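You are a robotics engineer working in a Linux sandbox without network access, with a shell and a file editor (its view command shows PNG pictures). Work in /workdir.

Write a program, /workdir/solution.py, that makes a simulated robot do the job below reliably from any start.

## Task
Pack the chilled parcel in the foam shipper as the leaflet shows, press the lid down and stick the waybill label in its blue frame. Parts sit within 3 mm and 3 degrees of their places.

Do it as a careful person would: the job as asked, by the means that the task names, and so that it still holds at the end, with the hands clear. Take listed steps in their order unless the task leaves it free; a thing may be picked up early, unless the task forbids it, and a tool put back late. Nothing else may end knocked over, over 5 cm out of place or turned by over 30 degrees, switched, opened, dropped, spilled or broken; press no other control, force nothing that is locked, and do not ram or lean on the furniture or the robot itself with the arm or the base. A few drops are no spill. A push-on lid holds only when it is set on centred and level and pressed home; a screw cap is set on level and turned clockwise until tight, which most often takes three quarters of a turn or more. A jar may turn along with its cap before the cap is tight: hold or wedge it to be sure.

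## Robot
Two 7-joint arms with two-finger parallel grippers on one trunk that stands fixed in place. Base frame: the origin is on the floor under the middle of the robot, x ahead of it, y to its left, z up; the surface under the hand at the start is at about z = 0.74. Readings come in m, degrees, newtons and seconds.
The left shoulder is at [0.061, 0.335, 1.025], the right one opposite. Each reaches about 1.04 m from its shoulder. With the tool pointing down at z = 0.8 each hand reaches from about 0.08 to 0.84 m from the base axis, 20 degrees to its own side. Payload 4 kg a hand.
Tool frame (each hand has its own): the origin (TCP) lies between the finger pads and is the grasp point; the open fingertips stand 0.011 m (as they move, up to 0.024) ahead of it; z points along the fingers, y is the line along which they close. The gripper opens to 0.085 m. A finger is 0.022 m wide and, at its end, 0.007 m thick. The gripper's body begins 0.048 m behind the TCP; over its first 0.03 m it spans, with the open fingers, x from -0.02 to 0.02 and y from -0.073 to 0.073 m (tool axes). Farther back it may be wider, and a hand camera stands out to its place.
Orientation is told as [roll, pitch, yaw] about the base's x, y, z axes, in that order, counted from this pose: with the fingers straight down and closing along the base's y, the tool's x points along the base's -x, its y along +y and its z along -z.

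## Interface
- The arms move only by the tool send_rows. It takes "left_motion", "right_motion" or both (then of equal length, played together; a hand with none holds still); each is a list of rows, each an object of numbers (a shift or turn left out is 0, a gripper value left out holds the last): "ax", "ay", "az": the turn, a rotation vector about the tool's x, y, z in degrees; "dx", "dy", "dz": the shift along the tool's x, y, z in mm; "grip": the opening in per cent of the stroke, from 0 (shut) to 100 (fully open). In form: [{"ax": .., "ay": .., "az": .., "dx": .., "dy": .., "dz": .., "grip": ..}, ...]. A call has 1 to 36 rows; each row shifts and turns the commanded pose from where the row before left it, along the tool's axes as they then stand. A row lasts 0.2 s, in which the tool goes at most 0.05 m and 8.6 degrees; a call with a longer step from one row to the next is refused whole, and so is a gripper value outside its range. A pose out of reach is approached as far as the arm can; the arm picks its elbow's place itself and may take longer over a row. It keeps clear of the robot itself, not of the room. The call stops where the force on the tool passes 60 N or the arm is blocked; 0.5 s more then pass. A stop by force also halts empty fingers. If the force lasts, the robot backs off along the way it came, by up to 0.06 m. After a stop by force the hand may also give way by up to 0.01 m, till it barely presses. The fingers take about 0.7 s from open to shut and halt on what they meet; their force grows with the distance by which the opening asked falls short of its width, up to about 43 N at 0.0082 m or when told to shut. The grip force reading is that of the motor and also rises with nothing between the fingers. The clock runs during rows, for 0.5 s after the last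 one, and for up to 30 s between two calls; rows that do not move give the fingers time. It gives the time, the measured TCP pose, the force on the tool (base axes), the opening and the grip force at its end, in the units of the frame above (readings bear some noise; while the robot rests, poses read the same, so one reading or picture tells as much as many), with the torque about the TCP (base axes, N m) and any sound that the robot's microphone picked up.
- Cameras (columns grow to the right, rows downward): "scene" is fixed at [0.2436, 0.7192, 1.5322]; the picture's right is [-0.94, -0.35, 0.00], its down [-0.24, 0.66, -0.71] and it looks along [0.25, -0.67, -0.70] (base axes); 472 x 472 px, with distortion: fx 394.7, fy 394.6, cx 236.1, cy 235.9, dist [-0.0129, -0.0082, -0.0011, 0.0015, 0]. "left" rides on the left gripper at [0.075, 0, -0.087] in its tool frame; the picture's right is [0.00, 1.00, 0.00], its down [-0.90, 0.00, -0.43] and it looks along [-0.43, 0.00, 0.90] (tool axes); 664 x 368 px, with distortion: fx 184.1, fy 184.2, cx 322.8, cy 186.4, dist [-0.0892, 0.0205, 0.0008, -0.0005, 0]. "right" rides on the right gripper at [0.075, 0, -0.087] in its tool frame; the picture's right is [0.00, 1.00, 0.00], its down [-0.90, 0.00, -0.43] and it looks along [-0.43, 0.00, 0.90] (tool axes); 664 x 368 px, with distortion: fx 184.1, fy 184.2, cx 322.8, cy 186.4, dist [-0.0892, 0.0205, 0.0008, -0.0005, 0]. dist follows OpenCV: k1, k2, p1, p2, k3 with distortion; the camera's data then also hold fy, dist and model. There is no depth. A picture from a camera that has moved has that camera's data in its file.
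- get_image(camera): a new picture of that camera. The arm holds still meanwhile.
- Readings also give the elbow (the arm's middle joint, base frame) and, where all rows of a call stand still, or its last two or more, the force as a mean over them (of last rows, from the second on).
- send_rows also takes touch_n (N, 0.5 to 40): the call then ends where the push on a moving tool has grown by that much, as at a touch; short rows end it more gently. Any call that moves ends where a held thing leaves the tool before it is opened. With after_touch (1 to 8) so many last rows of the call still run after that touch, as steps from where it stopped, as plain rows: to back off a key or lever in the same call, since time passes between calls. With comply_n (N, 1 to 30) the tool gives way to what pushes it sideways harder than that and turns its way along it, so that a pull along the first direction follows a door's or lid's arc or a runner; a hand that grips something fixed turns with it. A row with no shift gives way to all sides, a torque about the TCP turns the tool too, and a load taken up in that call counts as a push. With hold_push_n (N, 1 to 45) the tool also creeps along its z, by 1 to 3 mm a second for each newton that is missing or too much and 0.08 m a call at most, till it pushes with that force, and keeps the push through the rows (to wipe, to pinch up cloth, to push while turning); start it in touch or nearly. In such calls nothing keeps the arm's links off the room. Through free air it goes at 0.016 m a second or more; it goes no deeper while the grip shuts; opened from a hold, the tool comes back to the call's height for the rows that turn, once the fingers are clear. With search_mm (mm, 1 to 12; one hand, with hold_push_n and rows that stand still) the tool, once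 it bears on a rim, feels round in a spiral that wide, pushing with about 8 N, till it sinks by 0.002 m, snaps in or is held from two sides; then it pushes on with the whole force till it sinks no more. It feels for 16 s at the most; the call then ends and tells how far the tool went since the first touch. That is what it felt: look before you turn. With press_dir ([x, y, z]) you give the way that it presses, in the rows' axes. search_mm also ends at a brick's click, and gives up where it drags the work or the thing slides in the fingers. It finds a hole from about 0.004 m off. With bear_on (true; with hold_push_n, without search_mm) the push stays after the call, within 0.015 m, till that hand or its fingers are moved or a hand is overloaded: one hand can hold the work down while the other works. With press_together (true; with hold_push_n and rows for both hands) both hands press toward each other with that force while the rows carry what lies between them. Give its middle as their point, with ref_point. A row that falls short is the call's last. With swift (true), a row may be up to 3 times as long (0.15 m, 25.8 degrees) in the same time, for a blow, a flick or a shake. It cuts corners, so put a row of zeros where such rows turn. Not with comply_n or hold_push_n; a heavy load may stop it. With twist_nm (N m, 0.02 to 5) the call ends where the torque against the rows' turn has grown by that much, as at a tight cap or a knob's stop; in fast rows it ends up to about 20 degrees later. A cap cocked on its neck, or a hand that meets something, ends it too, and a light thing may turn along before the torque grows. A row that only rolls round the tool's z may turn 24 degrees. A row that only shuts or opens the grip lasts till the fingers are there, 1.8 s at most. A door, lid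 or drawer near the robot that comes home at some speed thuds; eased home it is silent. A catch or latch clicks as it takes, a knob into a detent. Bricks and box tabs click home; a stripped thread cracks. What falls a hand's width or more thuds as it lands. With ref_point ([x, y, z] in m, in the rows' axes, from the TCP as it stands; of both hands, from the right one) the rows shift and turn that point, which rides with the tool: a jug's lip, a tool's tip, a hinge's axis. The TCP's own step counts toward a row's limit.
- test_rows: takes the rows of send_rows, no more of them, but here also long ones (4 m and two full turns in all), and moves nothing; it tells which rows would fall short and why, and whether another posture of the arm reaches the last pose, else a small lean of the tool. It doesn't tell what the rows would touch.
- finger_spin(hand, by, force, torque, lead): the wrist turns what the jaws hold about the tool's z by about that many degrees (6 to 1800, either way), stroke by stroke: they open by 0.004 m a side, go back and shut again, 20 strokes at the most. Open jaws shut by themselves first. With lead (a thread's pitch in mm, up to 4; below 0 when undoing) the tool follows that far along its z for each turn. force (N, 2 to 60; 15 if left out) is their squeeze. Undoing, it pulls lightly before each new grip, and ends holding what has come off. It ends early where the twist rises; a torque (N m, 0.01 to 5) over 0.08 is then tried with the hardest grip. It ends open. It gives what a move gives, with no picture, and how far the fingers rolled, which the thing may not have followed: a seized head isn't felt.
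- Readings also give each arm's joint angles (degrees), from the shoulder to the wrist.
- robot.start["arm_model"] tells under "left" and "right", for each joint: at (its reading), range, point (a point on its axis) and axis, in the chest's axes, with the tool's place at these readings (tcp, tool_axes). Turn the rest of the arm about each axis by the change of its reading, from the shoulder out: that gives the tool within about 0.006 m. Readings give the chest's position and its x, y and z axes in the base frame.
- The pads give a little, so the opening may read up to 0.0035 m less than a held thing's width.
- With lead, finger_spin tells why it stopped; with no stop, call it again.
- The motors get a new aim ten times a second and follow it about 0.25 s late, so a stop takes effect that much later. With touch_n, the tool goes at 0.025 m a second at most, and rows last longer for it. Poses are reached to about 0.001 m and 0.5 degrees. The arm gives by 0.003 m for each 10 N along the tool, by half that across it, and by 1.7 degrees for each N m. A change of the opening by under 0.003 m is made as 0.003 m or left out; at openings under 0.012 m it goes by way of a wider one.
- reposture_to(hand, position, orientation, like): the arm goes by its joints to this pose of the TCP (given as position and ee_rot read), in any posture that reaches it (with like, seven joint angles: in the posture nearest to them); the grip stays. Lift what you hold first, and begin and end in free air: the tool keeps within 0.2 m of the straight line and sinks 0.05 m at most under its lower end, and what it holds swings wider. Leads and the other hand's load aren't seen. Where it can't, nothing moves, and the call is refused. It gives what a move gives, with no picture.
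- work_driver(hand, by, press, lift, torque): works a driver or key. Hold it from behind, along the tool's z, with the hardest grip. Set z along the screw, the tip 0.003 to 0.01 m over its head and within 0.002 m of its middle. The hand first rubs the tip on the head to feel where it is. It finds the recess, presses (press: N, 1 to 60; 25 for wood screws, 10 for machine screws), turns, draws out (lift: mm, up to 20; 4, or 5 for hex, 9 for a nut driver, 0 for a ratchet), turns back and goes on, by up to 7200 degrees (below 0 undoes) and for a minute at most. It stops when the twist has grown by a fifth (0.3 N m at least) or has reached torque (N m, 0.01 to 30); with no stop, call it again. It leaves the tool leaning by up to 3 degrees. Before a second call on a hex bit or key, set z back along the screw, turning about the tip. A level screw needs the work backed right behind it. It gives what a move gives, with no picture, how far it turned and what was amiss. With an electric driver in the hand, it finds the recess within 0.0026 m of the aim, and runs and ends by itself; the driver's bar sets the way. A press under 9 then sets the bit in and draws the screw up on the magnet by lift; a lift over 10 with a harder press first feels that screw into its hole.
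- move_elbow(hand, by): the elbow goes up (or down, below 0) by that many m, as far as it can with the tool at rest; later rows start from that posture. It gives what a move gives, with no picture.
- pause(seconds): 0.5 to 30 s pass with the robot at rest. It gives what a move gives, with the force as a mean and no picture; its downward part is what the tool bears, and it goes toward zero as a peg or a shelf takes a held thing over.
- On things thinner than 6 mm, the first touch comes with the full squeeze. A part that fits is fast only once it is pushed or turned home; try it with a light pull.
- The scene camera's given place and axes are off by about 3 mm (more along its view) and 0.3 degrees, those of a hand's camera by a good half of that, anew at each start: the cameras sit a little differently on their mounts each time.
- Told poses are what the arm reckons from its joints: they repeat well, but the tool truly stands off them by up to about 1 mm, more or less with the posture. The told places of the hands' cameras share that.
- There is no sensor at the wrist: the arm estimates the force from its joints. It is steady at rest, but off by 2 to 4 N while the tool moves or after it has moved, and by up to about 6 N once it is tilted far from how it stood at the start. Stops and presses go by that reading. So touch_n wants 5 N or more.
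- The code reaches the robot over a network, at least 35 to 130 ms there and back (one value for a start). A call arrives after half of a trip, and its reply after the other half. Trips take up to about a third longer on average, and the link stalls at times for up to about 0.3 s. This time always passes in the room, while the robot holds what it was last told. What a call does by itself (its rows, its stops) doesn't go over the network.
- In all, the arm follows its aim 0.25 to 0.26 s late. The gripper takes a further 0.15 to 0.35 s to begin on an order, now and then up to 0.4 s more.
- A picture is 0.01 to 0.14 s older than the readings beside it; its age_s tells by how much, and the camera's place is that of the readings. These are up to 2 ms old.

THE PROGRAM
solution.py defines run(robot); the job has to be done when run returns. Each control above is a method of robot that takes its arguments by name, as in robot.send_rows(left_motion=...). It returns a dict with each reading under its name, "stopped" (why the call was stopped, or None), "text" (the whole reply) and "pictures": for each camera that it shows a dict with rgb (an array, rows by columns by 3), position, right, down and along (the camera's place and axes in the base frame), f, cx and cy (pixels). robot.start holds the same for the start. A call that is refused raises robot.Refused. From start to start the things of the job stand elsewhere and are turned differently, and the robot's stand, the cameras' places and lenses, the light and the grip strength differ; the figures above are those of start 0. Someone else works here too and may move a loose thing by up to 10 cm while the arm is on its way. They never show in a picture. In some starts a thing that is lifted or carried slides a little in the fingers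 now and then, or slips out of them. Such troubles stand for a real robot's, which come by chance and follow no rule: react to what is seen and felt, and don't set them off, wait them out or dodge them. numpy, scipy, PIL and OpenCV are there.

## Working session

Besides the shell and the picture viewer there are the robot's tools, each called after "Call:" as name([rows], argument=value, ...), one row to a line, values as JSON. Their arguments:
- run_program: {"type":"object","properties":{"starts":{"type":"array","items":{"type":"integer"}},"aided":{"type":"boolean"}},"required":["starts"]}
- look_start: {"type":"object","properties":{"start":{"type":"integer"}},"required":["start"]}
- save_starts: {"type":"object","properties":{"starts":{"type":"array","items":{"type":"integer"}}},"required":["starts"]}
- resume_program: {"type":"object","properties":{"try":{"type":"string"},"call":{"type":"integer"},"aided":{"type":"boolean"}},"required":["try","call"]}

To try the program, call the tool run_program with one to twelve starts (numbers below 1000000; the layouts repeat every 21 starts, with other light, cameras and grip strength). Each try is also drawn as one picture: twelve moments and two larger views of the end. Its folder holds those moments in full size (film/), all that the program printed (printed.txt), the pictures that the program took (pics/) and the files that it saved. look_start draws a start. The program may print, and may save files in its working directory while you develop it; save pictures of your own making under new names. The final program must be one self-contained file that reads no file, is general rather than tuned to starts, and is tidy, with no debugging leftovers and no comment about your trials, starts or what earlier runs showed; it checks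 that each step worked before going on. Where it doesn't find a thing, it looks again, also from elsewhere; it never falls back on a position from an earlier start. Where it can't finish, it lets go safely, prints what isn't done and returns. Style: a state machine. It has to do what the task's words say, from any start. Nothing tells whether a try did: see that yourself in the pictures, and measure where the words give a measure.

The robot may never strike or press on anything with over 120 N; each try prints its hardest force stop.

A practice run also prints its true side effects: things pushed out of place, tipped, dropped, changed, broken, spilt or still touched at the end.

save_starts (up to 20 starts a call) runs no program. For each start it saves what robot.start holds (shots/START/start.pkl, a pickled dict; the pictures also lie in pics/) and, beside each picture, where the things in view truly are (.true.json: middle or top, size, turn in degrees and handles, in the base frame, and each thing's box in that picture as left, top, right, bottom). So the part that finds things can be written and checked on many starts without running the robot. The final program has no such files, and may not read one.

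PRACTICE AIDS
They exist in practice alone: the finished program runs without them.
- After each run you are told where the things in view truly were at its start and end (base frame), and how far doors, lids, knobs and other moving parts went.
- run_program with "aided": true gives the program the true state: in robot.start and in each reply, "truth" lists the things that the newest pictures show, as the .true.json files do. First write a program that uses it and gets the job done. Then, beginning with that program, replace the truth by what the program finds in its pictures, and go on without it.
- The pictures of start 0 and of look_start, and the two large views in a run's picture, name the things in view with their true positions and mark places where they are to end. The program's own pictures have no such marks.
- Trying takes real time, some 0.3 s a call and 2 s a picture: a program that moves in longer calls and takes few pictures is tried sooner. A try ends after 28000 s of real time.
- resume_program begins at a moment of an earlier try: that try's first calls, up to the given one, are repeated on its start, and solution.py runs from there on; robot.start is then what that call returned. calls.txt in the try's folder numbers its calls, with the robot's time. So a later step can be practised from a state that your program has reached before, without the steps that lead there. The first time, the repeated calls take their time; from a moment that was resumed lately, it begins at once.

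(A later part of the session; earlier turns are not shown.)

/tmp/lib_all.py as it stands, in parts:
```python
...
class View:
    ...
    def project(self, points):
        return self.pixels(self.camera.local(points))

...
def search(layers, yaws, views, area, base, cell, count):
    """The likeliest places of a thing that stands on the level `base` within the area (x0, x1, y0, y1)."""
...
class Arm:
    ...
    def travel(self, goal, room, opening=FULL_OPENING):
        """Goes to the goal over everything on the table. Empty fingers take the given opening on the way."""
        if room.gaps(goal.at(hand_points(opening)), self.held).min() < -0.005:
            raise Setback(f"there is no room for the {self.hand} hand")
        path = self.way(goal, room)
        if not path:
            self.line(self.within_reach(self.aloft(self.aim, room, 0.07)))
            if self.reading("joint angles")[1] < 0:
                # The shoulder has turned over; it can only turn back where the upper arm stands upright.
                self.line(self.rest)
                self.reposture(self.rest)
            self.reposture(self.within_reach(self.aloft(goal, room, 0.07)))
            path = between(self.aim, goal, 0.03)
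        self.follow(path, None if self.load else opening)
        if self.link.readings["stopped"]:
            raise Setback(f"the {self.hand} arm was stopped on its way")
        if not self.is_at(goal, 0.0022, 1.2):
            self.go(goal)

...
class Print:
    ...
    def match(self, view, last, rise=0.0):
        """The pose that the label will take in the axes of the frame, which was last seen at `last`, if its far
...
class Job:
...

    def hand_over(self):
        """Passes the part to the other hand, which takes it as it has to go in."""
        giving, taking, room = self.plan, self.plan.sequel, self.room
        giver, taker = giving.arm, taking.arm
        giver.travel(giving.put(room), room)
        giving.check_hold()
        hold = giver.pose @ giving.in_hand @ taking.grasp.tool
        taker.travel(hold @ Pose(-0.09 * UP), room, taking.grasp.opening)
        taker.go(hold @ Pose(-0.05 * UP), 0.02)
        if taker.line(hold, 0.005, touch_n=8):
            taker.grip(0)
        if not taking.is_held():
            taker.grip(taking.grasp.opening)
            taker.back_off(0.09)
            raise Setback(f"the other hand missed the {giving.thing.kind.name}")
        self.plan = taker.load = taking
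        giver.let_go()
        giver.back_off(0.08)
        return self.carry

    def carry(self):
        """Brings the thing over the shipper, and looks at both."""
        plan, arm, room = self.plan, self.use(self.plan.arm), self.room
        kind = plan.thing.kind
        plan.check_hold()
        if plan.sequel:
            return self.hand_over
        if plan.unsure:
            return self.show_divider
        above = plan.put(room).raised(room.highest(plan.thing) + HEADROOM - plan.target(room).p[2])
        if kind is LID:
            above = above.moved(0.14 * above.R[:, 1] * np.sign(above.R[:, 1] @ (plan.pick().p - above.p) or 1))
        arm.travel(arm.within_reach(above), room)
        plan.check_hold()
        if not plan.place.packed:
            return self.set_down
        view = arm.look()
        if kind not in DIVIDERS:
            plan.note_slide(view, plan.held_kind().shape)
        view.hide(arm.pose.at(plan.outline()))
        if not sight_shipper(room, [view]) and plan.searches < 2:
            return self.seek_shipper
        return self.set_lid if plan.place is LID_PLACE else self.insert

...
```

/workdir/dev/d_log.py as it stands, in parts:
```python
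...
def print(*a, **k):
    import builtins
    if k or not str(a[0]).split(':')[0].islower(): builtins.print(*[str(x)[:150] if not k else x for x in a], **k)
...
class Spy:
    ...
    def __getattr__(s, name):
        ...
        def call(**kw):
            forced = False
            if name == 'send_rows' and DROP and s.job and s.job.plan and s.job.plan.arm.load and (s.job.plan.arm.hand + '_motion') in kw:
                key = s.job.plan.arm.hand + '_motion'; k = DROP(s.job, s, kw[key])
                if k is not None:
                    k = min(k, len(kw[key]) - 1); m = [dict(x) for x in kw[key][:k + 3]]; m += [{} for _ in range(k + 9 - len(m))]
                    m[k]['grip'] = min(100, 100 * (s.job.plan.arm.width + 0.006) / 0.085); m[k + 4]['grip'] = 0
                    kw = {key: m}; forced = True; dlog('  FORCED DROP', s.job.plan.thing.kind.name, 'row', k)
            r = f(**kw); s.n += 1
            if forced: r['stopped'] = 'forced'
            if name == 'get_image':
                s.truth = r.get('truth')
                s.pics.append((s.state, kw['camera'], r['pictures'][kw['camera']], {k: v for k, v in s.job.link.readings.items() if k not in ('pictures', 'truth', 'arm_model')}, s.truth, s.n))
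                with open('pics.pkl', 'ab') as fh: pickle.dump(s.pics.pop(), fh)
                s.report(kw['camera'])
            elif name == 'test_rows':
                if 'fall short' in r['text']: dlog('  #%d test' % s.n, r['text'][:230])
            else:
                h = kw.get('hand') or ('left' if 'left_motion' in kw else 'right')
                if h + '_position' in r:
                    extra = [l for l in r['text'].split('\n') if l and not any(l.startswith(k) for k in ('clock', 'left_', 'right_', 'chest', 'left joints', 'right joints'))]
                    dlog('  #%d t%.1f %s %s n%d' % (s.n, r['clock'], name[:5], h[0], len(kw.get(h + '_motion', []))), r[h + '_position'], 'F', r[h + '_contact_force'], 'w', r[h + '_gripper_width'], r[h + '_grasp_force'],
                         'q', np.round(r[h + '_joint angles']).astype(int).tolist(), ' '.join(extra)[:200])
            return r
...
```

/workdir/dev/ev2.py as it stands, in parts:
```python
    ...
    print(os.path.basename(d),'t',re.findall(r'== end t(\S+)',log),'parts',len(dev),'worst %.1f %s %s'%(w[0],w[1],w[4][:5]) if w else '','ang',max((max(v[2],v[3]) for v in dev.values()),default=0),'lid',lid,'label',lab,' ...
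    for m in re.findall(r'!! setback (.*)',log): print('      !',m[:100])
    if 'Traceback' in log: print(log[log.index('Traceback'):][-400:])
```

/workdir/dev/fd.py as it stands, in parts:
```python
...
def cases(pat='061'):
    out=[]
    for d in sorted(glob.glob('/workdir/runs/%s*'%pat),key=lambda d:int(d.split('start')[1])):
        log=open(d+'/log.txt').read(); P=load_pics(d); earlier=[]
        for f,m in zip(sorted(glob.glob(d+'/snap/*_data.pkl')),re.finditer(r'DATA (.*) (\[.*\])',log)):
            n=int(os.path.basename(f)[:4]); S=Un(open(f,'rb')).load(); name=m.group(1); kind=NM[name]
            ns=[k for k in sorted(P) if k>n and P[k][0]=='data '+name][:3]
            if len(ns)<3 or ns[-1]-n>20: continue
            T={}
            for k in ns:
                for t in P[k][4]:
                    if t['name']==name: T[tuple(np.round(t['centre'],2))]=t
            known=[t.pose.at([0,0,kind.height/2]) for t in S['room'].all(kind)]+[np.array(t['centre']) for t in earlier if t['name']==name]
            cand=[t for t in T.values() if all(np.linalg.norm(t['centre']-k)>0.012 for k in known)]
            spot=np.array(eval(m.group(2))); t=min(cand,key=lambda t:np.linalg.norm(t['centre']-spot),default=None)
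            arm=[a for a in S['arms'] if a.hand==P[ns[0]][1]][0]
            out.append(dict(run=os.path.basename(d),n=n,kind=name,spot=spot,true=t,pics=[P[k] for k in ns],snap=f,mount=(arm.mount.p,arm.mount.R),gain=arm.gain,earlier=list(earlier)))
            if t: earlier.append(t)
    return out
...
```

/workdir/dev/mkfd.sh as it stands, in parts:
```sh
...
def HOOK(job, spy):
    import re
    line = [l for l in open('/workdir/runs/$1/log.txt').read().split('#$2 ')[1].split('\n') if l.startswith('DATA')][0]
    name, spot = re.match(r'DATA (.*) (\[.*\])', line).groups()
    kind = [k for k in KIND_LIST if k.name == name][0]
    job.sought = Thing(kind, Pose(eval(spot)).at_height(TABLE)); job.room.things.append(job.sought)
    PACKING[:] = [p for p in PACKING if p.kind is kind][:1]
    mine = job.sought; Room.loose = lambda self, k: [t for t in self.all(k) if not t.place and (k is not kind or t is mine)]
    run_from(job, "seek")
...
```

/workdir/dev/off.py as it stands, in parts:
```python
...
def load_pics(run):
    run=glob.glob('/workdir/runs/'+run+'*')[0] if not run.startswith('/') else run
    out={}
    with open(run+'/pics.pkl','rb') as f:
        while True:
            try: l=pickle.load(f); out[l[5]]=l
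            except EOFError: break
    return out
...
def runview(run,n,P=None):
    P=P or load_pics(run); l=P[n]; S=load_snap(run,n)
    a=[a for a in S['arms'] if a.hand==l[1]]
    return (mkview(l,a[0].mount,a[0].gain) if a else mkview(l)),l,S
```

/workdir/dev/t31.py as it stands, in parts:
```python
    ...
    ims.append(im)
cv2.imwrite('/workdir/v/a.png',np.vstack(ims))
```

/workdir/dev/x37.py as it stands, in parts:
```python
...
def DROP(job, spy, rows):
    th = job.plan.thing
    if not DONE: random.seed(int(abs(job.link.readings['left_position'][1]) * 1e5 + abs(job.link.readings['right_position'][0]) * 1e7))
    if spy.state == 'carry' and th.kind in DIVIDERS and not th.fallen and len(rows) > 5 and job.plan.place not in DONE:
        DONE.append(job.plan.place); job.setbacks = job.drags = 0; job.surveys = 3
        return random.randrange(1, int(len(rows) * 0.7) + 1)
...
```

Call:
run_program(starts=[0,2,3,4,6,10,11,12,13,15,16,19], aided=true)

```text
start 0: the program ran to its end; ended at 328 s after 222 calls; force stops 0; side effects: cold long is still touched; picture: runs/073_start0/film.png
truly, at the start (base frame, m): foam shipper middle [0.571, -0.093, 0.771], turned -91.0 degrees; long divider middle [0.763, -0.07, 0.767], turned -90.0 degrees; short divider middle [0.725, -0.07, 0.767], turned -90.0 degrees; short divider middle [0.687, -0.07, 0.767], turned -90.0 degrees; chilli sauce bottle middle [0.387, -0.196, 0.779], turned 24.0 degrees; honey bottle middle [0.439, -0.112, 0.779], turned 86.0 degrees; chilli sauce bottle middle [0.592, -0.333, 0.779], turned -156.0 degrees; chilli sauce bottle middle [0.525, -0.457, 0.779], turned -10.0 degrees; honey bottle middle [0.638, -0.454, 0.779], turned 58.0 degrees; chilli sauce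 bottle middle [0.37, -0.359, 0.779], turned 145.0 degrees; ice brick middle [0.799, 0.25, 0.774], turned 16.0 degrees; ice brick middle [0.568, 0.326, 0.774], turned -56.0 degrees; ice brick middle [0.422, 0.388, 0.774], turned -174.0 degrees; ice brick middle [0.88, 0.264, 0.774], turned 146.0 degrees; foam lid middle [0.575, 0.169, 0.777], turned -1.0 degrees; waybill label middle [0.731, -0.323, 0.815], turned -104.0 degrees
truly, at the end (base frame, m): foam shipper middle [0.558, -0.095, 0.77], turned -85.0 degrees; long divider middle [0.589, -0.122, 0.813], turned 5.0 degrees; short divider middle [0.706, -0.118, 0.767], turned -100.0 degrees; short divider middle [0.652, -0.027, 0.741], turned 95.0 degrees; chilli sauce bottle middle [0.387, -0.196, 0.779], turned 24.0 degrees; honey bottle middle [0.439, -0.112, 0.779], turned 86.0 degrees; chilli sauce bottle middle [0.592, -0.333, 0.779], turned -156.0 degrees; chilli sauce bottle middle [0.525, -0.457, 0.779], turned -10.0 degrees; honey bottle middle [0.638, -0.454, 0.779], turned 58.0 degrees; chilli sauce bottle middle [0.37, -0.359, 0.779], turned 145.0 degrees; ice brick middle [0.799, 0.25, 0.774], turned 16.0 degrees; ice brick middle [0.568, 0.326, 0.774], turned -56.0 degrees; ice brick middle [0.422, 0.388, 0.774], turned -174.0 degrees; ice brick middle [0.88, 0.264, 0.774], turned 146.0 degrees; foam lid middle [0.575, 0.169, 0.777], turned -1.0 degrees; waybill label middle [0.731, -0.323, 0.815], turned -104.0 degrees

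start 2: the program ran to its end; ended at 348 s after 223 calls; force stops 0; side effects: none; picture: runs/073_start2/film.png
truly, at the start (base frame, m): foam shipper middle [0.561, 0.026, 0.771], turned -87.0 degrees; long divider middle [0.763, 0.03, 0.767], turned -90.0 degrees; short divider middle [0.725, 0.03, 0.767], turned -90.0 degrees; short divider middle [0.687, 0.03, 0.767], turned -90.0 degrees; chilli sauce bottle middle [0.422, 0.01, 0.779], turned -167.0 degrees; honey bottle middle [0.737, -0.107, 0.779], turned 84.0 degrees; chilli sauce bottle middle [0.339, -0.149, 0.779], turned -109.0 degrees; chilli sauce bottle middle [0.596, -0.3, 0.779], turned 48.0 degrees; honey bottle middle [0.382, -0.304, 0.779], turned 31.0 degrees; chilli sauce bottle middle [0.56, -0.178, 0.779], turned 51.0 degrees; ice brick middle [0.282, 0.392, 0.774], turned 115.0 degrees; ice brick middle [0.372, 0.167, 0.774], turned -54.0 degrees; ice brick middle [0.621, 0.412, 0.774], turned -106.0 degrees; ice brick middle [0.832, 0.371, 0.774], turned 43.0 degrees; foam lid middle [0.639, 0.281, 0.777], turned 0.0 degrees; waybill label middle [0.739, -0.231, 0.815], turned -89.0 degrees
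truly, at the end (base frame, m): foam shipper middle [0.555, 0.026, 0.771], turned -87.0 degrees; long divider middle [0.555, 0.026, 0.777], turned -87.0 degrees; short divider middle [0.557, -0.005, 0.777], turned 2.0 degrees; short divider middle [0.659, 0.021, 0.744], turned -90.0 degrees; chilli sauce bottle middle [0.422, 0.01, 0.779], turned -167.0 degrees; honey bottle middle [0.737, -0.107, 0.779], turned 84.0 degrees; chilli sauce bottle middle [0.339, -0.149, 0.779], turned -109.0 degrees; chilli sauce bottle middle [0.596, -0.3, 0.779], turned 48.0 degrees; honey bottle middle [0.382, -0.304, 0.779], turned 31.0 degrees; chilli sauce bottle middle [0.56, -0.178, 0.779], turned 51.0 degrees; ice brick middle [0.282, 0.392, 0.774], turned 115.0 degrees; ice brick middle [0.372, 0.167, 0.774], turned -54.0 degrees; ice brick middle [0.621, 0.412, 0.774], turned -106.0 degrees; ice brick middle [0.832, 0.371, 0.774], turned 43.0 degrees; foam lid middle [0.639, 0.281, 0.777], turned 0.0 degrees; waybill label middle [0.739, -0.231, 0.815], turned -89.0 degrees

start 3: the program ran to its end; ended at 381 s after 250 calls; force stops 0; side effects: none; picture: runs/073_start3/film.png
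truly, at the start (base frame, m): foam shipper middle [0.484, 0.077, 0.771], turned 4.0 degrees; long divider middle [0.763, 0.03, 0.767], turned -90.0 degrees; short divider middle [0.725, 0.03, 0.767], turned -90.0 degrees; short divider middle [0.687, 0.03, 0.767], turned -90.0 degrees; chilli sauce bottle middle [0.618, -0.098, 0.779], turned -72.0 degrees; honey bottle middle [0.698, -0.354, 0.779], turned -131.0 degrees; chilli sauce bottle middle [0.566, -0.194, 0.779], turned -36.0 degrees; chilli sauce bottle middle [0.453, -0.356, 0.779], turned 163.0 degrees; honey bottle middle [0.716, -0.128, 0.779], turned 111.0 degrees; chilli sauce bottle middle [0.425, -0.178, 0.779], turned 45.0 degrees; ice brick middle [0.335, 0.349, 0.774], turned 142.0 degrees; ice brick middle [0.623, 0.437, 0.774], turned -33.0 degrees; ice brick middle [0.378, 0.236, 0.774], turned 121.0 degrees; ice brick middle [0.857, 0.391, 0.774], turned -126.0 degrees; foam lid middle [0.588, 0.27, 0.777], turned -2.0 degrees; waybill label middle [0.718, -0.24, 0.815], turned -90.0 degrees
truly, at the end (base frame, m): foam shipper middle [0.482, 0.076, 0.771], turned 4.0 degrees; long divider middle [0.481, 0.076, 0.777], turned 4.0 degrees; short divider middle [0.511, 0.078, 0.777], turned 94.0 degrees; short divider middle [0.451, 0.074, 0.777], turned 94.0 degrees; chilli sauce bottle middle [0.618, -0.098, 0.779], turned -72.0 degrees; honey bottle middle [0.698, -0.354, 0.779], turned -131.0 degrees; chilli sauce bottle middle [0.566, -0.194, 0.779], turned -36.0 degrees; chilli sauce bottle middle [0.453, -0.356, 0.779], turned 163.0 degrees; honey bottle middle [0.716, -0.128, 0.779], turned 111.0 degrees; chilli sauce bottle middle [0.425, -0.178, 0.779], turned 45.0 degrees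; ice brick middle [0.335, 0.349, 0.774], turned 142.0 degrees; ice brick middle [0.623, 0.437, 0.774], turned -33.0 degrees; ice brick middle [0.378, 0.236, 0.774], turned 121.0 degrees; ice brick middle [0.857, 0.391, 0.774], turned -126.0 degrees; foam lid middle [0.588, 0.27, 0.777], turned -2.0 degrees; waybill label middle [0.718, -0.24, 0.815], turned -90.0 degrees

start 4: the program ran to its end; ended at 251 s after 170 calls; force stops 0; side effects: none; picture: runs/073_start4/film.png
truly, at the start (base frame, m): foam shipper middle [0.556, 0.033, 0.771], turned -90.0 degrees; long divider middle [0.763, 0.03, 0.767], turned -90.0 degrees; short divider middle [0.725, 0.03, 0.767], turned -90.0 degrees; short divider middle [0.687, 0.03, 0.767], turned -90.0 degrees; chilli sauce bottle middle [0.476, -0.171, 0.779], turned 139.0 degrees; honey bottle middle [0.595, -0.167, 0.779], turned -62.0 degrees; chilli sauce bottle middle [0.764, -0.368, 0.779], turned 107.0 degrees; chilli sauce bottle middle [0.347, -0.011, 0.779], turned 45.0 degrees; honey bottle middle [0.388, -0.228, 0.779], turned 58.0 degrees; chilli sauce bottle middle [0.668, -0.373, 0.779], turned 86.0 degrees; ice brick middle [0.417, 0.197, 0.774], turned 110.0 degrees; ice brick middle [0.564, 0.443, 0.774], turned -126.0 degrees; ice brick middle [0.451, 0.461, 0.774], turned 116.0 degrees; ice brick middle [0.699, 0.431, 0.774], turned 29.0 degrees; foam lid middle [0.633, 0.271, 0.777], turned -1.0 degrees; waybill label middle [0.737, -0.218, 0.815], turned -88.0 degrees
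truly, at the end (base frame, m): foam shipper middle [0.539, 0.032, 0.771], turned -86.0 degrees; long divider middle [0.654, -0.02, 0.744], turned -83.0 degrees; short divider middle [0.725, 0.03, 0.767], turned -90.0 degrees; short divider middle [0.69, 0.03, 0.767], turned -90.0 degrees; chilli sauce bottle middle [0.476, -0.171, 0.779], turned 139.0 degrees; honey bottle middle [0.595, -0.167, 0.779], turned -62.0 degrees; chilli sauce bottle middle [0.764, -0.368, 0.779], turned 107.0 degrees; chilli sauce bottle middle [0.347, -0.011, 0.779], turned 45.0 degrees; honey bottle middle [0.388, -0.228, 0.779], turned 58.0 degrees; chilli sauce bottle middle [0.668, -0.373, 0.779], turned 86.0 degrees; ice brick middle [0.417, 0.197, 0.774], turned 110.0 degrees; ice brick middle [0.564, 0.443, 0.774], turned -126.0 degrees; ice brick middle [0.451, 0.461, 0.774], turned 116.0 degrees; ice brick middle [0.699, 0.431, 0.774], turned 29.0 degrees; foam lid middle [0.633, 0.271, 0.777], turned -1.0 degrees; waybill label middle [0.737, -0.218, 0.815], turned -88.0 degrees

start 6: the program ran to its end; ended at 259 s after 165 calls; force stops 0; side effects: cold cross1 is still touched; picture: runs/073_start6/film.png
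truly, at the start (base frame, m): foam shipper middle [0.619, -0.153, 0.771], turned -87.0 degrees; long divider middle [0.813, -0.12, 0.767], turned -90.0 degrees; short divider middle [0.775, -0.12, 0.767], turned -90.0 degrees; short divider middle [0.737, -0.12, 0.767], turned -90.0 degrees; chilli sauce bottle middle [0.399, -0.287, 0.779], turned 169.0 degrees; honey bottle middle [0.464, -0.171, 0.779], turned -19.0 degrees; chilli sauce bottle middle [0.658, -0.412, 0.779], turned 99.0 degrees; chilli sauce bottle middle [0.543, -0.43, 0.779], turned -73.0 degrees; honey bottle middle [0.828, -0.491, 0.779], turned -152.0 degrees; chilli sauce bottle middle [0.361, -0.428, 0.779], turned -17.0 degrees; ice brick middle [0.866, 0.241, 0.774], turned -117.0 degrees; ice brick middle [0.67, 0.291, 0.774], turned -37.0 degrees; ice brick middle [0.743, 0.261, 0.774], turned -73.0 degrees; ice brick middle [0.472, 0.239, 0.774], turned 10.0 degrees; foam lid middle [0.675, 0.131, 0.777], turned 0.0 degrees; waybill label middle [0.777, -0.366, 0.815], turned -84.0 degrees
truly, at the end (base frame, m): foam shipper middle [0.616, -0.154, 0.772], turned -88.0 degrees; long divider middle [0.641, -0.152, 0.767], turned -88.0 degrees; short divider middle [0.775, -0.12, 0.767], turned -90.0 degrees; short divider middle [0.618, -0.184, 0.797], turned 2.0 degrees; chilli sauce bottle middle [0.399, -0.287, 0.779], turned 169.0 degrees; honey bottle middle [0.464, -0.171, 0.779], turned -19.0 degrees; chilli sauce bottle middle [0.658, -0.412, 0.779], turned 99.0 degrees; chilli sauce bottle middle [0.543, -0.43, 0.779], turned -73.0 degrees; honey bottle middle [0.828, -0.491, 0.779], turned -152.0 degrees; chilli sauce bottle middle [0.361, -0.428, 0.779], turned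 -17.0 degrees; ice brick middle [0.866, 0.241, 0.774], turned -117.0 degrees; ice brick middle [0.67, 0.291, 0.774], turned -37.0 degrees; ice brick middle [0.743, 0.261, 0.774], turned -73.0 degrees; ice brick middle [0.472, 0.239, 0.774], turned 10.0 degrees; foam lid middle [0.675, 0.131, 0.777], turned 0.0 degrees; waybill label middle [0.777, -0.366, 0.815], turned -84.0 degrees

start 10: the program ran to its end; ended at 271 s after 196 calls; force stops 0; side effects: none; picture: runs/073_start10/film.png
truly, at the start (base frame, m): foam shipper middle [0.421, -0.077, 0.771], turned 6.0 degrees; long divider middle [0.763, -0.07, 0.767], turned -90.0 degrees; short divider middle [0.725, -0.07, 0.767], turned -90.0 degrees; short divider middle [0.687, -0.07, 0.767], turned -90.0 degrees; chilli sauce bottle middle [0.604, -0.313, 0.779], turned 128.0 degrees; honey bottle middle [0.357, -0.409, 0.779], turned 121.0 degrees; chilli sauce bottle middle [0.427, -0.305, 0.779], turned 159.0 degrees; chilli sauce bottle middle [0.733, -0.433, 0.779], turned 6.0 degrees; honey bottle middle [0.553, -0.476, 0.779], turned -26.0 degrees; chilli sauce bottle middle [0.623, -0.088, 0.779], turned 74.0 degrees; ice brick middle [0.731, 0.309, 0.774], turned -114.0 degrees; ice brick middle [0.405, 0.085, 0.774], turned -119.0 degrees; ice brick middle [0.884, 0.271, 0.774], turned -55.0 degrees; ice brick middle [0.542, 0.303, 0.774], turned -142.0 degrees; foam lid middle [0.622, 0.157, 0.777], turned 4.0 degrees; waybill label middle [0.74, -0.308, 0.815], turned -92.0 degrees
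truly, at the end (base frame, m): foam shipper middle [0.421, -0.077, 0.771], turned 7.0 degrees; long divider middle [0.422, -0.076, 0.777], turned -173.0 degrees; short divider middle [0.391, -0.08, 0.777], turned -84.0 degrees; short divider middle [0.65, -0.07, 0.762], turned -87.0 degrees; chilli sauce bottle middle [0.604, -0.313, 0.779], turned 128.0 degrees; honey bottle middle [0.357, -0.409, 0.779], turned 121.0 degrees; chilli sauce bottle middle [0.427, -0.305, 0.779], turned 159.0 degrees; chilli sauce bottle middle [0.733, -0.433, 0.779], turned 6.0 degrees; honey bottle middle [0.553, -0.476, 0.779], turned -26.0 degrees; chilli sauce bottle middle [0.623, -0.088, 0.779], turned 74.0 degrees; ice brick middle [0.731, 0.309, 0.774], turned -114.0 degrees; ice brick middle [0.405, 0.085, 0.774], turned -119.0 degrees; ice brick middle [0.884, 0.271, 0.774], turned -55.0 degrees; ice brick middle [0.542, 0.303, 0.774], turned -142.0 degrees; foam lid middle [0.622, 0.157, 0.777], turned 4.0 degrees; waybill label middle [0.74, -0.308, 0.815], turned -92.0 degrees
Not done: short divider not in place (1 of 2); honey bottle not in place (2 of 2); chilli sauce bottle not in place (4 of 4); ice brick not in place (

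start 11: the program ran to its end; ended at 200 s after 142 calls; force stops 0; side effects: none; picture: runs/073_start11/film.png
truly, at the start (base frame, m): foam shipper middle [0.581, -0.056, 0.771], turned -87.0 degrees; long divider middle [0.763, -0.07, 0.767], turned -90.0 degrees; short divider middle [0.725, -0.07, 0.767], turned -90.0 degrees; short divider middle [0.687, -0.07, 0.767], turned -90.0 degrees; chilli sauce bottle middle [0.449, -0.336, 0.779], turned 9.0 degrees; honey bottle middle [0.386, -0.065, 0.779], turned 14.0 degrees; chilli sauce bottle middle [0.618, -0.266, 0.779], turned -134.0 degrees; chilli sauce bottle middle [0.558, -0.406, 0.779], turned 14.0 degrees; honey bottle middle [0.471, -0.467, 0.779], turned 118.0 degrees; chilli sauce bottle middle [0.371, -0.156, 0.779], turned 121.0 degrees; ice brick middle [0.428, 0.215, 0.774], turned 25.0 degrees; ice brick middle [0.703, 0.355, 0.774], turned 165.0 degrees; ice brick middle [0.454, 0.335, 0.774], turned 35.0 degrees; ice brick middle [0.589, 0.305, 0.774], turned -77.0 degrees; foam lid middle [0.636, 0.184, 0.777], turned -1.0 degrees; waybill label middle [0.768, -0.368, 0.815], turned -66.0 degrees
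truly, at the end (base frame, m): foam shipper middle [0.581, -0.056, 0.771], turned -87.0 degrees; long divider middle [0.754, -0.07, 0.77], turned -90.0 degrees; short divider middle [0.725, -0.07, 0.767], turned -90.0 degrees; short divider middle [0.687, -0.07, 0.767], turned -90.0 degrees; chilli sauce bottle middle [0.449, -0.336, 0.779], turned 9.0 degrees; honey bottle middle [0.386, -0.065, 0.779], turned 14.0 degrees; chilli sauce bottle middle [0.618, -0.266, 0.779], turned -134.0 degrees; chilli sauce bottle middle [0.558, -0.406, 0.779], turned 14.0 degrees; honey bottle middle [0.471, -0.467, 0.779], turned 118.0 degrees; chilli sauce bottle middle [0.371, -0.156, 0.779], turned 121.0 degrees; ice brick middle [0.428, 0.215, 0.774], turned 25.0 degrees; ice brick middle [0.703, 0.355, 0.774], turned 165.0 degrees; ice brick middle [0.454, 0.335, 0.774], turned 35.0 degrees; ice brick middle [0.589, 0.305, 0.774], turned -77.0 degrees; foam lid middle [0.636, 0.184, 0.777], turned -1.0 degrees; waybill label middle [0.768, -0.368, 0.815], turned -66.0 degrees

start 12: the program ran to its end; ended at 306 s after 204 calls; force stops 0; side effects: none; picture: runs/073_start12/film.png
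truly, at the start (base frame, m): foam shipper middle [0.504, 0.023, 0.771], turned -13.0 degrees; long divider middle [0.763, 0.03, 0.767], turned -90.0 degrees; short divider middle [0.725, 0.03, 0.767], turned -90.0 degrees; short divider middle [0.687, 0.03, 0.767], turned -90.0 degrees; chilli sauce bottle middle [0.487, -0.173, 0.779], turned 53.0 degrees; honey bottle middle [0.639, -0.15, 0.779], turned -58.0 degrees; chilli sauce bottle middle [0.615, -0.244, 0.779], turned -16.0 degrees; chilli sauce bottle middle [0.56, -0.375, 0.779], turned -68.0 degrees; honey bottle middle [0.361, -0.192, 0.779], turned -28.0 degrees; chilli sauce bottle middle [0.53, -0.288, 0.779], turned 61.0 degrees; ice brick middle [0.444, 0.28, 0.774], turned -101.0 degrees; ice brick middle [0.617, 0.421, 0.774], turned 168.0 degrees; ice brick middle [0.318, 0.375, 0.774], turned 149.0 degrees; ice brick middle [0.472, 0.212, 0.774], turned 53.0 degrees; foam lid middle [0.791, 0.478, 0.777], turned 81.0 degrees; waybill label middle [0.785, -0.251, 0.815], turned -105.0 degrees
truly, at the end (base frame, m): foam shipper middle [0.501, 0.019, 0.771], turned -13.0 degrees; long divider middle [0.5, 0.019, 0.777], turned -13.0 degrees; short divider middle [0.722, 0.03, 0.767], turned -90.0 degrees; short divider middle [0.53, 0.012, 0.777], turned -104.0 degrees; chilli sauce bottle middle [0.487, -0.173, 0.779], turned 53.0 degrees; honey bottle middle [0.639, -0.15, 0.779], turned -58.0 degrees; chilli sauce bottle middle [0.615, -0.244, 0.779], turned -16.0 degrees; chilli sauce bottle middle [0.56, -0.375, 0.779], turned -68.0 degrees; honey bottle middle [0.361, -0.192, 0.779], turned -28.0 degrees; chilli sauce bottle middle [0.53, -0.288, 0.779], turned 61.0 degrees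; ice brick middle [0.444, 0.28, 0.774], turned -101.0 degrees; ice brick middle [0.617, 0.421, 0.774], turned 168.0 degrees; ice brick middle [0.318, 0.375, 0.774], turned 149.0 degrees; ice brick middle [0.472, 0.212, 0.774], turned 53.0 degrees; foam lid middle [0.791, 0.478, 0.777], turned 81.0 degrees; waybill label middle [0.785, -0.251, 0.815], turned -105.0 degrees

start 13: the program ran to its end; ended at 201 s after 156 calls; force stops 0; side effects: cold cross1 is still touched; picture: runs/073_start13/film.png
truly, at the start (base frame, m): foam shipper middle [0.579, -0.067, 0.771], turned 85.0 degrees; long divider middle [0.763, -0.07, 0.767], turned -90.0 degrees; short divider middle [0.725, -0.07, 0.767], turned -90.0 degrees; short divider middle [0.687, -0.07, 0.767], turned -90.0 degrees; chilli sauce bottle middle [0.427, -0.178, 0.779], turned 118.0 degrees; honey bottle middle [0.295, -0.296, 0.779], turned 106.0 degrees; chilli sauce bottle middle [0.524, -0.349, 0.779], turned 13.0 degrees; chilli sauce bottle middle [0.603, -0.366, 0.779], turned 15.0 degrees; honey bottle middle [0.375, -0.505, 0.779], turned -151.0 degrees; chilli sauce bottle middle [0.619, -0.274, 0.779], turned -178.0 degrees; ice brick middle [0.759, 0.307, 0.774], turned -58.0 degrees; ice brick middle [0.87, 0.249, 0.774], turned 100.0 degrees; ice brick middle [0.683, 0.326, 0.774], turned -80.0 degrees; ice brick middle [0.596, 0.335, 0.774], turned -22.0 degrees; foam lid middle [0.573, 0.196, 0.777], turned 1.0 degrees; waybill label middle [0.723, -0.392, 0.815], turned -91.0 degrees
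truly, at the end (base frame, m): foam shipper middle [0.579, -0.067, 0.771], turned 85.0 degrees; long divider middle [0.693, -0.068, 0.767], turned -90.0 degrees; short divider middle [0.727, -0.07, 0.767], turned -90.0 degrees; short divider middle [0.684, -0.07, 0.767], turned -90.0 degrees; chilli sauce bottle middle [0.427, -0.178, 0.779], turned 118.0 degrees; honey bottle middle [0.295, -0.296, 0.779], turned 106.0 degrees; chilli sauce bottle middle [0.524, -0.349, 0.779], turned 13.0 degrees; chilli sauce bottle middle [0.603, -0.366, 0.779], turned 15.0 degrees; chilli sauce bottle middle [0.619, -0.274, 0.779], turned -178.0 degrees; ice brick middle [0.87, 0.249, 0.774], turned 100.0 degrees; foam lid middle [0.573, 0.196, 0.777], turned 1.0 degrees; waybill label middle [0.723, -0.392, 0.815], turned -91.0 degrees; leaflet middle [0.88, -0.012, 0.873], turned -90.0 degrees; code plate middle [0.475, 0.57, 0.763], turned -90.0 degrees; post cap middle [0.355, 0.539, 0.747], turned -90.0 degrees; post cap middle [0.355, 0.595, 0.747], turned -90.0 degrees

start 15: the program ran to its end; ended at 221 s after 153 calls; force stops 0; side effects: cold cross1 is still touched; picture: runs/073_start15/film.png
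truly, at the start (base frame, m): foam shipper middle [0.585, 0.022, 0.771], turned -88.0 degrees; long divider middle [0.763, 0.03, 0.767], turned -90.0 degrees; short divider middle [0.725, 0.03, 0.767], turned -90.0 degrees; short divider middle [0.687, 0.03, 0.767], turned -90.0 degrees; chilli sauce bottle middle [0.49, -0.202, 0.779], turned 11.0 degrees; honey bottle middle [0.604, -0.249, 0.779], turned 67.0 degrees; chilli sauce bottle middle [0.721, -0.134, 0.779], turned 110.0 degrees; chilli sauce bottle middle [0.659, -0.364, 0.779], turned -160.0 degrees; honey bottle middle [0.39, -0.375, 0.779], turned -58.0 degrees; chilli sauce bottle middle [0.411, -0.047, 0.779], turned -165.0 degrees; ice brick middle [0.364, 0.378, 0.774], turned 128.0 degrees; ice brick middle [0.685, 0.423, 0.774], turned 123.0 degrees; ice brick middle [0.341, 0.248, 0.774], turned 114.0 degrees; ice brick middle [0.605, 0.408, 0.774], turned 10.0 degrees; foam lid middle [0.617, 0.276, 0.777], turned -2.0 degrees; waybill label middle [0.778, -0.258, 0.815], turned -98.0 degrees
truly, at the end (base frame, m): foam shipper middle [0.583, 0.021, 0.771], turned -89.0 degrees; long divider middle [0.614, 0.023, 0.756], turned -89.0 degrees; short divider middle [0.725, 0.03, 0.767], turned -90.0 degrees; short divider middle [0.584, -0.009, 0.789], turned 1.0 degrees; chilli sauce bottle middle [0.49, -0.202, 0.779], turned 11.0 degrees; honey bottle middle [0.604, -0.249, 0.779], turned 67.0 degrees; chilli sauce bottle middle [0.721, -0.134, 0.779], turned 110.0 degrees; chilli sauce bottle middle [0.659, -0.364, 0.779], turned -160.0 degrees; honey bottle middle [0.39, -0.375, 0.779], turned -58.0 degrees; chilli sauce bottle middle [0.411, -0.047, 0.779], turned -165.0 degrees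; ice brick middle [0.364, 0.378, 0.774], turned 128.0 degrees; ice brick middle [0.685, 0.423, 0.774], turned 123.0 degrees; ice brick middle [0.341, 0.248, 0.774], turned 114.0 degrees; ice brick middle [0.605, 0.408, 0.774], turned 10.0 degrees; foam lid middle [0.617, 0.276, 0.777], turned -2.0 degrees; waybill label middle [0.778, -0.258, 0.815], turned -98.0 degrees

start 16: the program ran to its end; ended at 336 s after 221 calls; force stops 0; side effects: none; picture: runs/073_start16/film.png
truly, at the start (base frame, m): foam shipper middle [0.578, -0.131, 0.771], turned -91.0 degrees; long divider middle [0.763, -0.12, 0.767], turned -90.0 degrees; short divider middle [0.725, -0.12, 0.767], turned -90.0 degrees; short divider middle [0.687, -0.12, 0.767], turned -90.0 degrees; chilli sauce bottle middle [0.402, -0.106, 0.779], turned -34.0 degrees; honey bottle middle [0.396, -0.235, 0.779], turned 81.0 degrees; chilli sauce bottle middle [0.6, -0.393, 0.779], turned 74.0 degrees; chilli sauce bottle middle [0.493, -0.413, 0.779], turned 28.0 degrees; honey bottle middle [0.401, -0.423, 0.779], turned 109.0 degrees; chilli sauce bottle middle [0.445, -0.327, 0.779], turned -91.0 degrees; ice brick middle [0.531, 0.281, 0.774], turned 69.0 degrees; ice brick middle [0.727, 0.296, 0.774], turned -129.0 degrees; ice brick middle [0.445, 0.291, 0.774], turned -108.0 degrees; ice brick middle [0.418, 0.036, 0.774], turned 68.0 degrees; foam lid middle [0.621, 0.141, 0.777], turned 6.0 degrees; waybill label middle [0.729, -0.404, 0.815], turned -93.0 degrees
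truly, at the end (base frame, m): foam shipper middle [0.583, -0.136, 0.771], turned -90.0 degrees; long divider middle [0.583, -0.137, 0.777], turned 90.0 degrees; short divider middle [0.583, -0.107, 0.777], turned 179.0 degrees; short divider middle [0.583, -0.167, 0.777], turned -1.0 degrees; chilli sauce bottle middle [0.402, -0.106, 0.779], turned -34.0 degrees; honey bottle middle [0.396, -0.235, 0.779], turned 81.0 degrees; chilli sauce bottle middle [0.6, -0.393, 0.779], turned 74.0 degrees; chilli sauce bottle middle [0.493, -0.413, 0.779], turned 28.0 degrees; honey bottle middle [0.401, -0.423, 0.779], turned 109.0 degrees; chilli sauce bottle middle [0.445, -0.327, 0.779], turned -91.0 degrees; ice brick middle [0.531, 0.281, 0.774], turned 69.0 degrees; ice brick middle [0.727, 0.296, 0.774], turned -129.0 degrees; ice brick middle [0.445, 0.291, 0.774], turned -108.0 degrees; ice brick middle [0.418, 0.036, 0.774], turned 68.0 degrees; foam lid middle [0.621, 0.141, 0.777], turned 6.0 degrees; waybill label middle [0.729, -0.404, 0.815], turned -93.0 degrees

start 19: the program ran to its end; ended at 230 s after 169 calls; force stops 0; side effects: none; picture: runs/073_start19/film.png
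truly, at the start (base frame, m): foam shipper middle [0.629, -0.02, 0.771], turned -89.0 degrees; long divider middle [0.813, -0.02, 0.767], turned -90.0 degrees; short divider middle [0.775, -0.02, 0.767], turned -90.0 degrees; short divider middle [0.737, -0.02, 0.767], turned -90.0 degrees; chilli sauce bottle middle [0.763, -0.212, 0.779], turned 133.0 degrees; honey bottle middle [0.611, -0.223, 0.779], turned -120.0 degrees; chilli sauce bottle middle [0.417, -0.145, 0.779], turned -76.0 degrees; chilli sauce bottle middle [0.476, -0.371, 0.779], turned -131.0 degrees; honey bottle middle [0.463, -0.289, 0.779], turned 86.0 degrees; chilli sauce bottle middle [0.45, 0.007, 0.779], turned 18.0 degrees; ice brick middle [0.519, 0.365, 0.774], turned 78.0 degrees; ice brick middle [0.357, 0.192, 0.774], turned 25.0 degrees; ice brick middle [0.682, 0.386, 0.774], turned 50.0 degrees; ice brick middle [0.765, 0.355, 0.774], turned -3.0 degrees; foam lid middle [0.667, 0.226, 0.777], turned 2.0 degrees; waybill label middle [0.729, -0.34, 0.815], turned -109.0 degrees
truly, at the end (base frame, m): foam shipper middle [0.629, -0.02, 0.771], turned -89.0 degrees; long divider middle [0.779, -0.02, 0.766], turned -90.0 degrees; short divider middle [0.772, -0.019, 0.767], turned -90.0 degrees; short divider middle [0.737, -0.02, 0.767], turned -90.0 degrees; chilli sauce bottle middle [0.763, -0.212, 0.779], turned 133.0 degrees; honey bottle middle [0.611, -0.223, 0.779], turned -120.0 degrees; chilli sauce bottle middle [0.417, -0.145, 0.779], turned -76.0 degrees; chilli sauce bottle middle [0.476, -0.371, 0.779], turned -131.0 degrees; honey bottle middle [0.463, -0.289, 0.779], turned 86.0 degrees; chilli sauce bottle middle [0.45, 0.007, 0.779], turned 18.0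 degrees; ice brick middle [0.519, 0.365, 0.774], turned 78.0 degrees; ice brick middle [0.357, 0.192, 0.774], turned 25.0 degrees; ice brick middle [0.682, 0.386, 0.774], turned 50.0 degrees; ice brick middle [0.765, 0.355, 0.774], turned -3.0 degrees; foam lid middle [0.667, 0.226, 0.777], turned 2.0 degrees; waybill label middle [0.729, -0.34, 0.815], turned -109.0 degrees
Not done: long divider not in place (1 of 1); short divider not in place (2 of 2); honey bottle not in place (2 of 2); chilli sauce bottle not in plac
```

```bash
cd /workdir/dev && cat > ev6.py <<'E'
# ev6.py RUN: what followed each forced drop
from off import *
import re
for d in sum([sorted(glob.glob('/workdir/runs/%s*'%r),key=lambda d:int(d.split('start')[1])) for r in sys.argv[1:]],[]):
    log=open(d+'/log.txt').read(); print(os.path.basename(d))
    for part in log.split('FORCED DROP')[1:]:
        o=[part.split('\n')[0].strip().replace(' divider','')]
        for l in part.split('\n')[1:]:
            m=re.match(r'== (\w+) #(\d+)',l)
            if m and m[1] in('drag','hand_over','survey','let_go','finish','take','show_divider'): o.append({'drag':'D','hand_over':'H','survey':'S','let_go':'L','finish':'F','take':'T','show_divider':'V'}[m[1]]+m[2])
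            m=re.search(r"FOUND \w+ divider (\[.*?\]) tilt (\d+) \w+ (?:\('err', (\[.*?\]), 'tilt', (\d+))?",l)
            if m: o.append('<%s/%s e%.0f>'%(m[2],m[4],np.linalg.norm(eval(m[3] or '[0]'))))
            m=re.match(r'!! setback (.*)',l)
            if m and 'stopped on its way' not in l: o.append('!'+m[1].replace('the ','').replace(' divider','')[:22]+';')
        print('    ',' '.join(o)[:330])
E
python3 ev6.py 073
```

```text
073_start0
     long row 7 L54 T61
     short row 6 <84/90 e2> T80 !short has slipped out; <71/65 e4> T106 !short has slipped out; <92/90 e97> T136 !fingers met something; <63/90 e96> T151 !fingers missed short; <85/90 e97> T176 H181 V192 !short doesn't go in; V207 !short doesn't go in;
073_start2
     long row 6 <0/0 e5> T62 V66 L78 T85
     short row 3 <67/113 e4> T105 L116 D120 <103/112 e8> D146 <90/97 e4> D172 <90/97 e4> D195 <72/97 e6> D218
073_start3
     long row 3 <57/48 e5> T63 V69 L82 T89
     short row 3 S107 <13/15 e3> T142 H146 V157 L169 T176
     short row 6 L185 !short isn't in its pla; <92/90 e2> T219 H223 V234 L246
073_start4
     long row 5 <115/113 e2> D71 <119/113 e3> D97 <113/112 e1> D120 <115/112 e1> T136 !fingers missed long; <90/97 e3> D151 <90/97 e3> D165
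073_start6
     long row 7 L55 T62
     short row 10 <94/99 e3> T85 H90 V101 !short doesn't go in; V115 !short doesn't go in; !short doesn't go in; !short doesn't go in; V144 !short doesn't go in; !short doesn't go in;
073_start10
     long row 6 <10/16 e4> T66 V70 L84 T91
     short row 4 S118 T144 !short doesn't go in; V156 L168 S172 F194
073_start11
     long row 2 <35/34 e3> T64 !fingers met something; <31/29 e3> T79 !fingers met something; <27/28 e1> T94 !fingers met something; <30/28 e4> T109 !fingers met something; <31/28 e10> T125 !fingers met something; <27/26 e5> T140 !fingers met something;
073_start12
     long row 4 <54/48 e5> T71 V75 L89 T98
     short row 2 <0/7 e5> T126 V130 !short doesn't go in; V149 !short doesn't go in; !short doesn't go in; !short doesn't go in; V178 !short doesn't go in; L197 !short isn't where it w;
073_start13
     long row 3 <20/21 e3> T74 !fingers missed long; <0/11 e6> T94 !fingers met something; <0/11 e5> T109 !fingers met something; <0/11 e6> T124 !fingers met something; <0/11 e5> T139 !fingers met something; <0/11 e5> T154 !fingers met something;
073_start15
     long row 5 L52 T59
     short row 5 <6/6 e4> T80 V84 !short doesn't go in; V99 !short doesn't go in; !short doesn't go in; !short doesn't go in; V130 !short doesn't go in; !short doesn't go in;
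073_start16
     long row 3 <37/39 e3> T74 V78 L94 T101
     short row 11 <86/89 e2> T121 !fingers missed short; <88/89 e1> T141 H145 V156 L169 T179
     short row 1 <2/0 e5> T198 V203 L217
073_start19
     long row 3 <21/20 e3> T73 !fingers missed long; <21/20 e2> T90 !fingers missed long; <21/20 e1> T107 !fingers missed long; S122 S144 F167
```

```bash
cd /workdir/dev && cat > st2.py <<'E'
import glob,re,os,numpy as np
n=0; runs=0; seen=set()
for d in sorted(glob.glob('/workdir/runs/0[3-7]*')):
    f=d+'/log.txt'
    if not os.path.exists(f): continue
    log=open(f).read()
    if 'FORCED' in log or '== survey #0' not in log: continue
    s=int(d.split('start')[1]); 
    if s in seen or '== press_lid' not in log and 'left the tool' not in log: continue
    seen.add(s); runs+=1; kind=None; pick=None; state=None; o=[]
    for l in log.split('\n'):
        m=re.match(r'== (\w+) #\d+ t\S+ ?(.*?)( left| right|$)',l)
        if m:
            state=m[1]
            if state=='approach': kind=m[2]
        m=re.match(r'\s+#\d+ t\S+ send_ \w n(\d+) (\[.*?\])',l)
        if m:
            p=np.array(eval(m[2]))
            if state=='take' and m[1]=='1': pick=p
            if 'left the tool' in l and pick is not None: o.append('%s:%s up%.0f d%.0f'%(kind.split()[0] if 'ice' not in kind else 'brick',state[:5],1000*(p-pick)[2],1000*np.hypot(*(p-pick)[:2])))
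    if o: print(s,o)
print(runs)
E
python3 st2.py
```

```text
22 ['honey:carry up115 d25']
42 ['long:carry up171 d359']
44 ['chilli:carry up115 d24', 'brick:carry up115 d54']
46 ['brick:carry up116 d14', 'brick:carry up166 d0']
52 ['long:carry up109 d9']
58 ['brick:carry up114 d22', 'brick:carry up117 d25']
63 ['brick:carry up115 d200']
55 ['honey:carry up115 d250', 'chilli:carry up115 d81']
70 ['lid:carry up118 d12']
71 ['chilli:carry up116 d79', 'chilli:carry up115 d243']
73 ['brick:inser up90 d226']
75 ['honey:carry up87 d1']
79 ['chilli:carry up99 d0']
84 ['short:carry up111 d28', 'brick:carry up115 d154']
86 ['short:carry up109 d75']
46
```

```bash
cd /workdir/dev && cat > cr2.py <<'E'
# cr2.py out cols run:n ... : the last review pictures before call n, cropped round the dividers
from off import *
ims=[]
for a in sys.argv[3:]:
    run,n=a.split(':'); P=load_pics(run); ns=[k for k in P if k<=int(n) and P[k][0] in('seek','survey','inspect')][-3:]
    for k in ns:
        v,l,S=runview(run,k,P); T=[t for t in l[4] if 'divider' in t['name'] and 'shelf' not in t['name']]
        c=np.mean([t['centre'] for t in T],0); u=v.project(c[None])[0]
        im=cv2.getRectSubPix(np.clip(v.rgb*1.2,0,255).astype(np.uint8)[...,::-1].copy(),(200,150),(float(u[0]),float(u[1])))
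        im=cv2.resize(im,None,fx=1.3,fy=1.3,interpolation=cv2.INTER_CUBIC); cv2.putText(im,'%s #%d'%(run[4:],k),(3,12),0,0.45,(0,255,255)); ims.append(im)
c=int(sys.argv[2])
while len(ims)%c: ims.append(np.zeros_like(ims[0]))
cv2.imwrite('/workdir/v/'+sys.argv[1]+'.png',np.vstack([np.hstack(ims[i:i+c]) for i in range(0,len(ims),c)]))
E
python3 cr2.py c1 6 073_start11:64 073_start13:74 073_start13:94 073_start19:73 073_start12:126 073_start10:118 073_start4:71 073_start2:120 073_start15:80 073_start6:85 073_start0:80 073_start0:136
```

```text
(no output)
```

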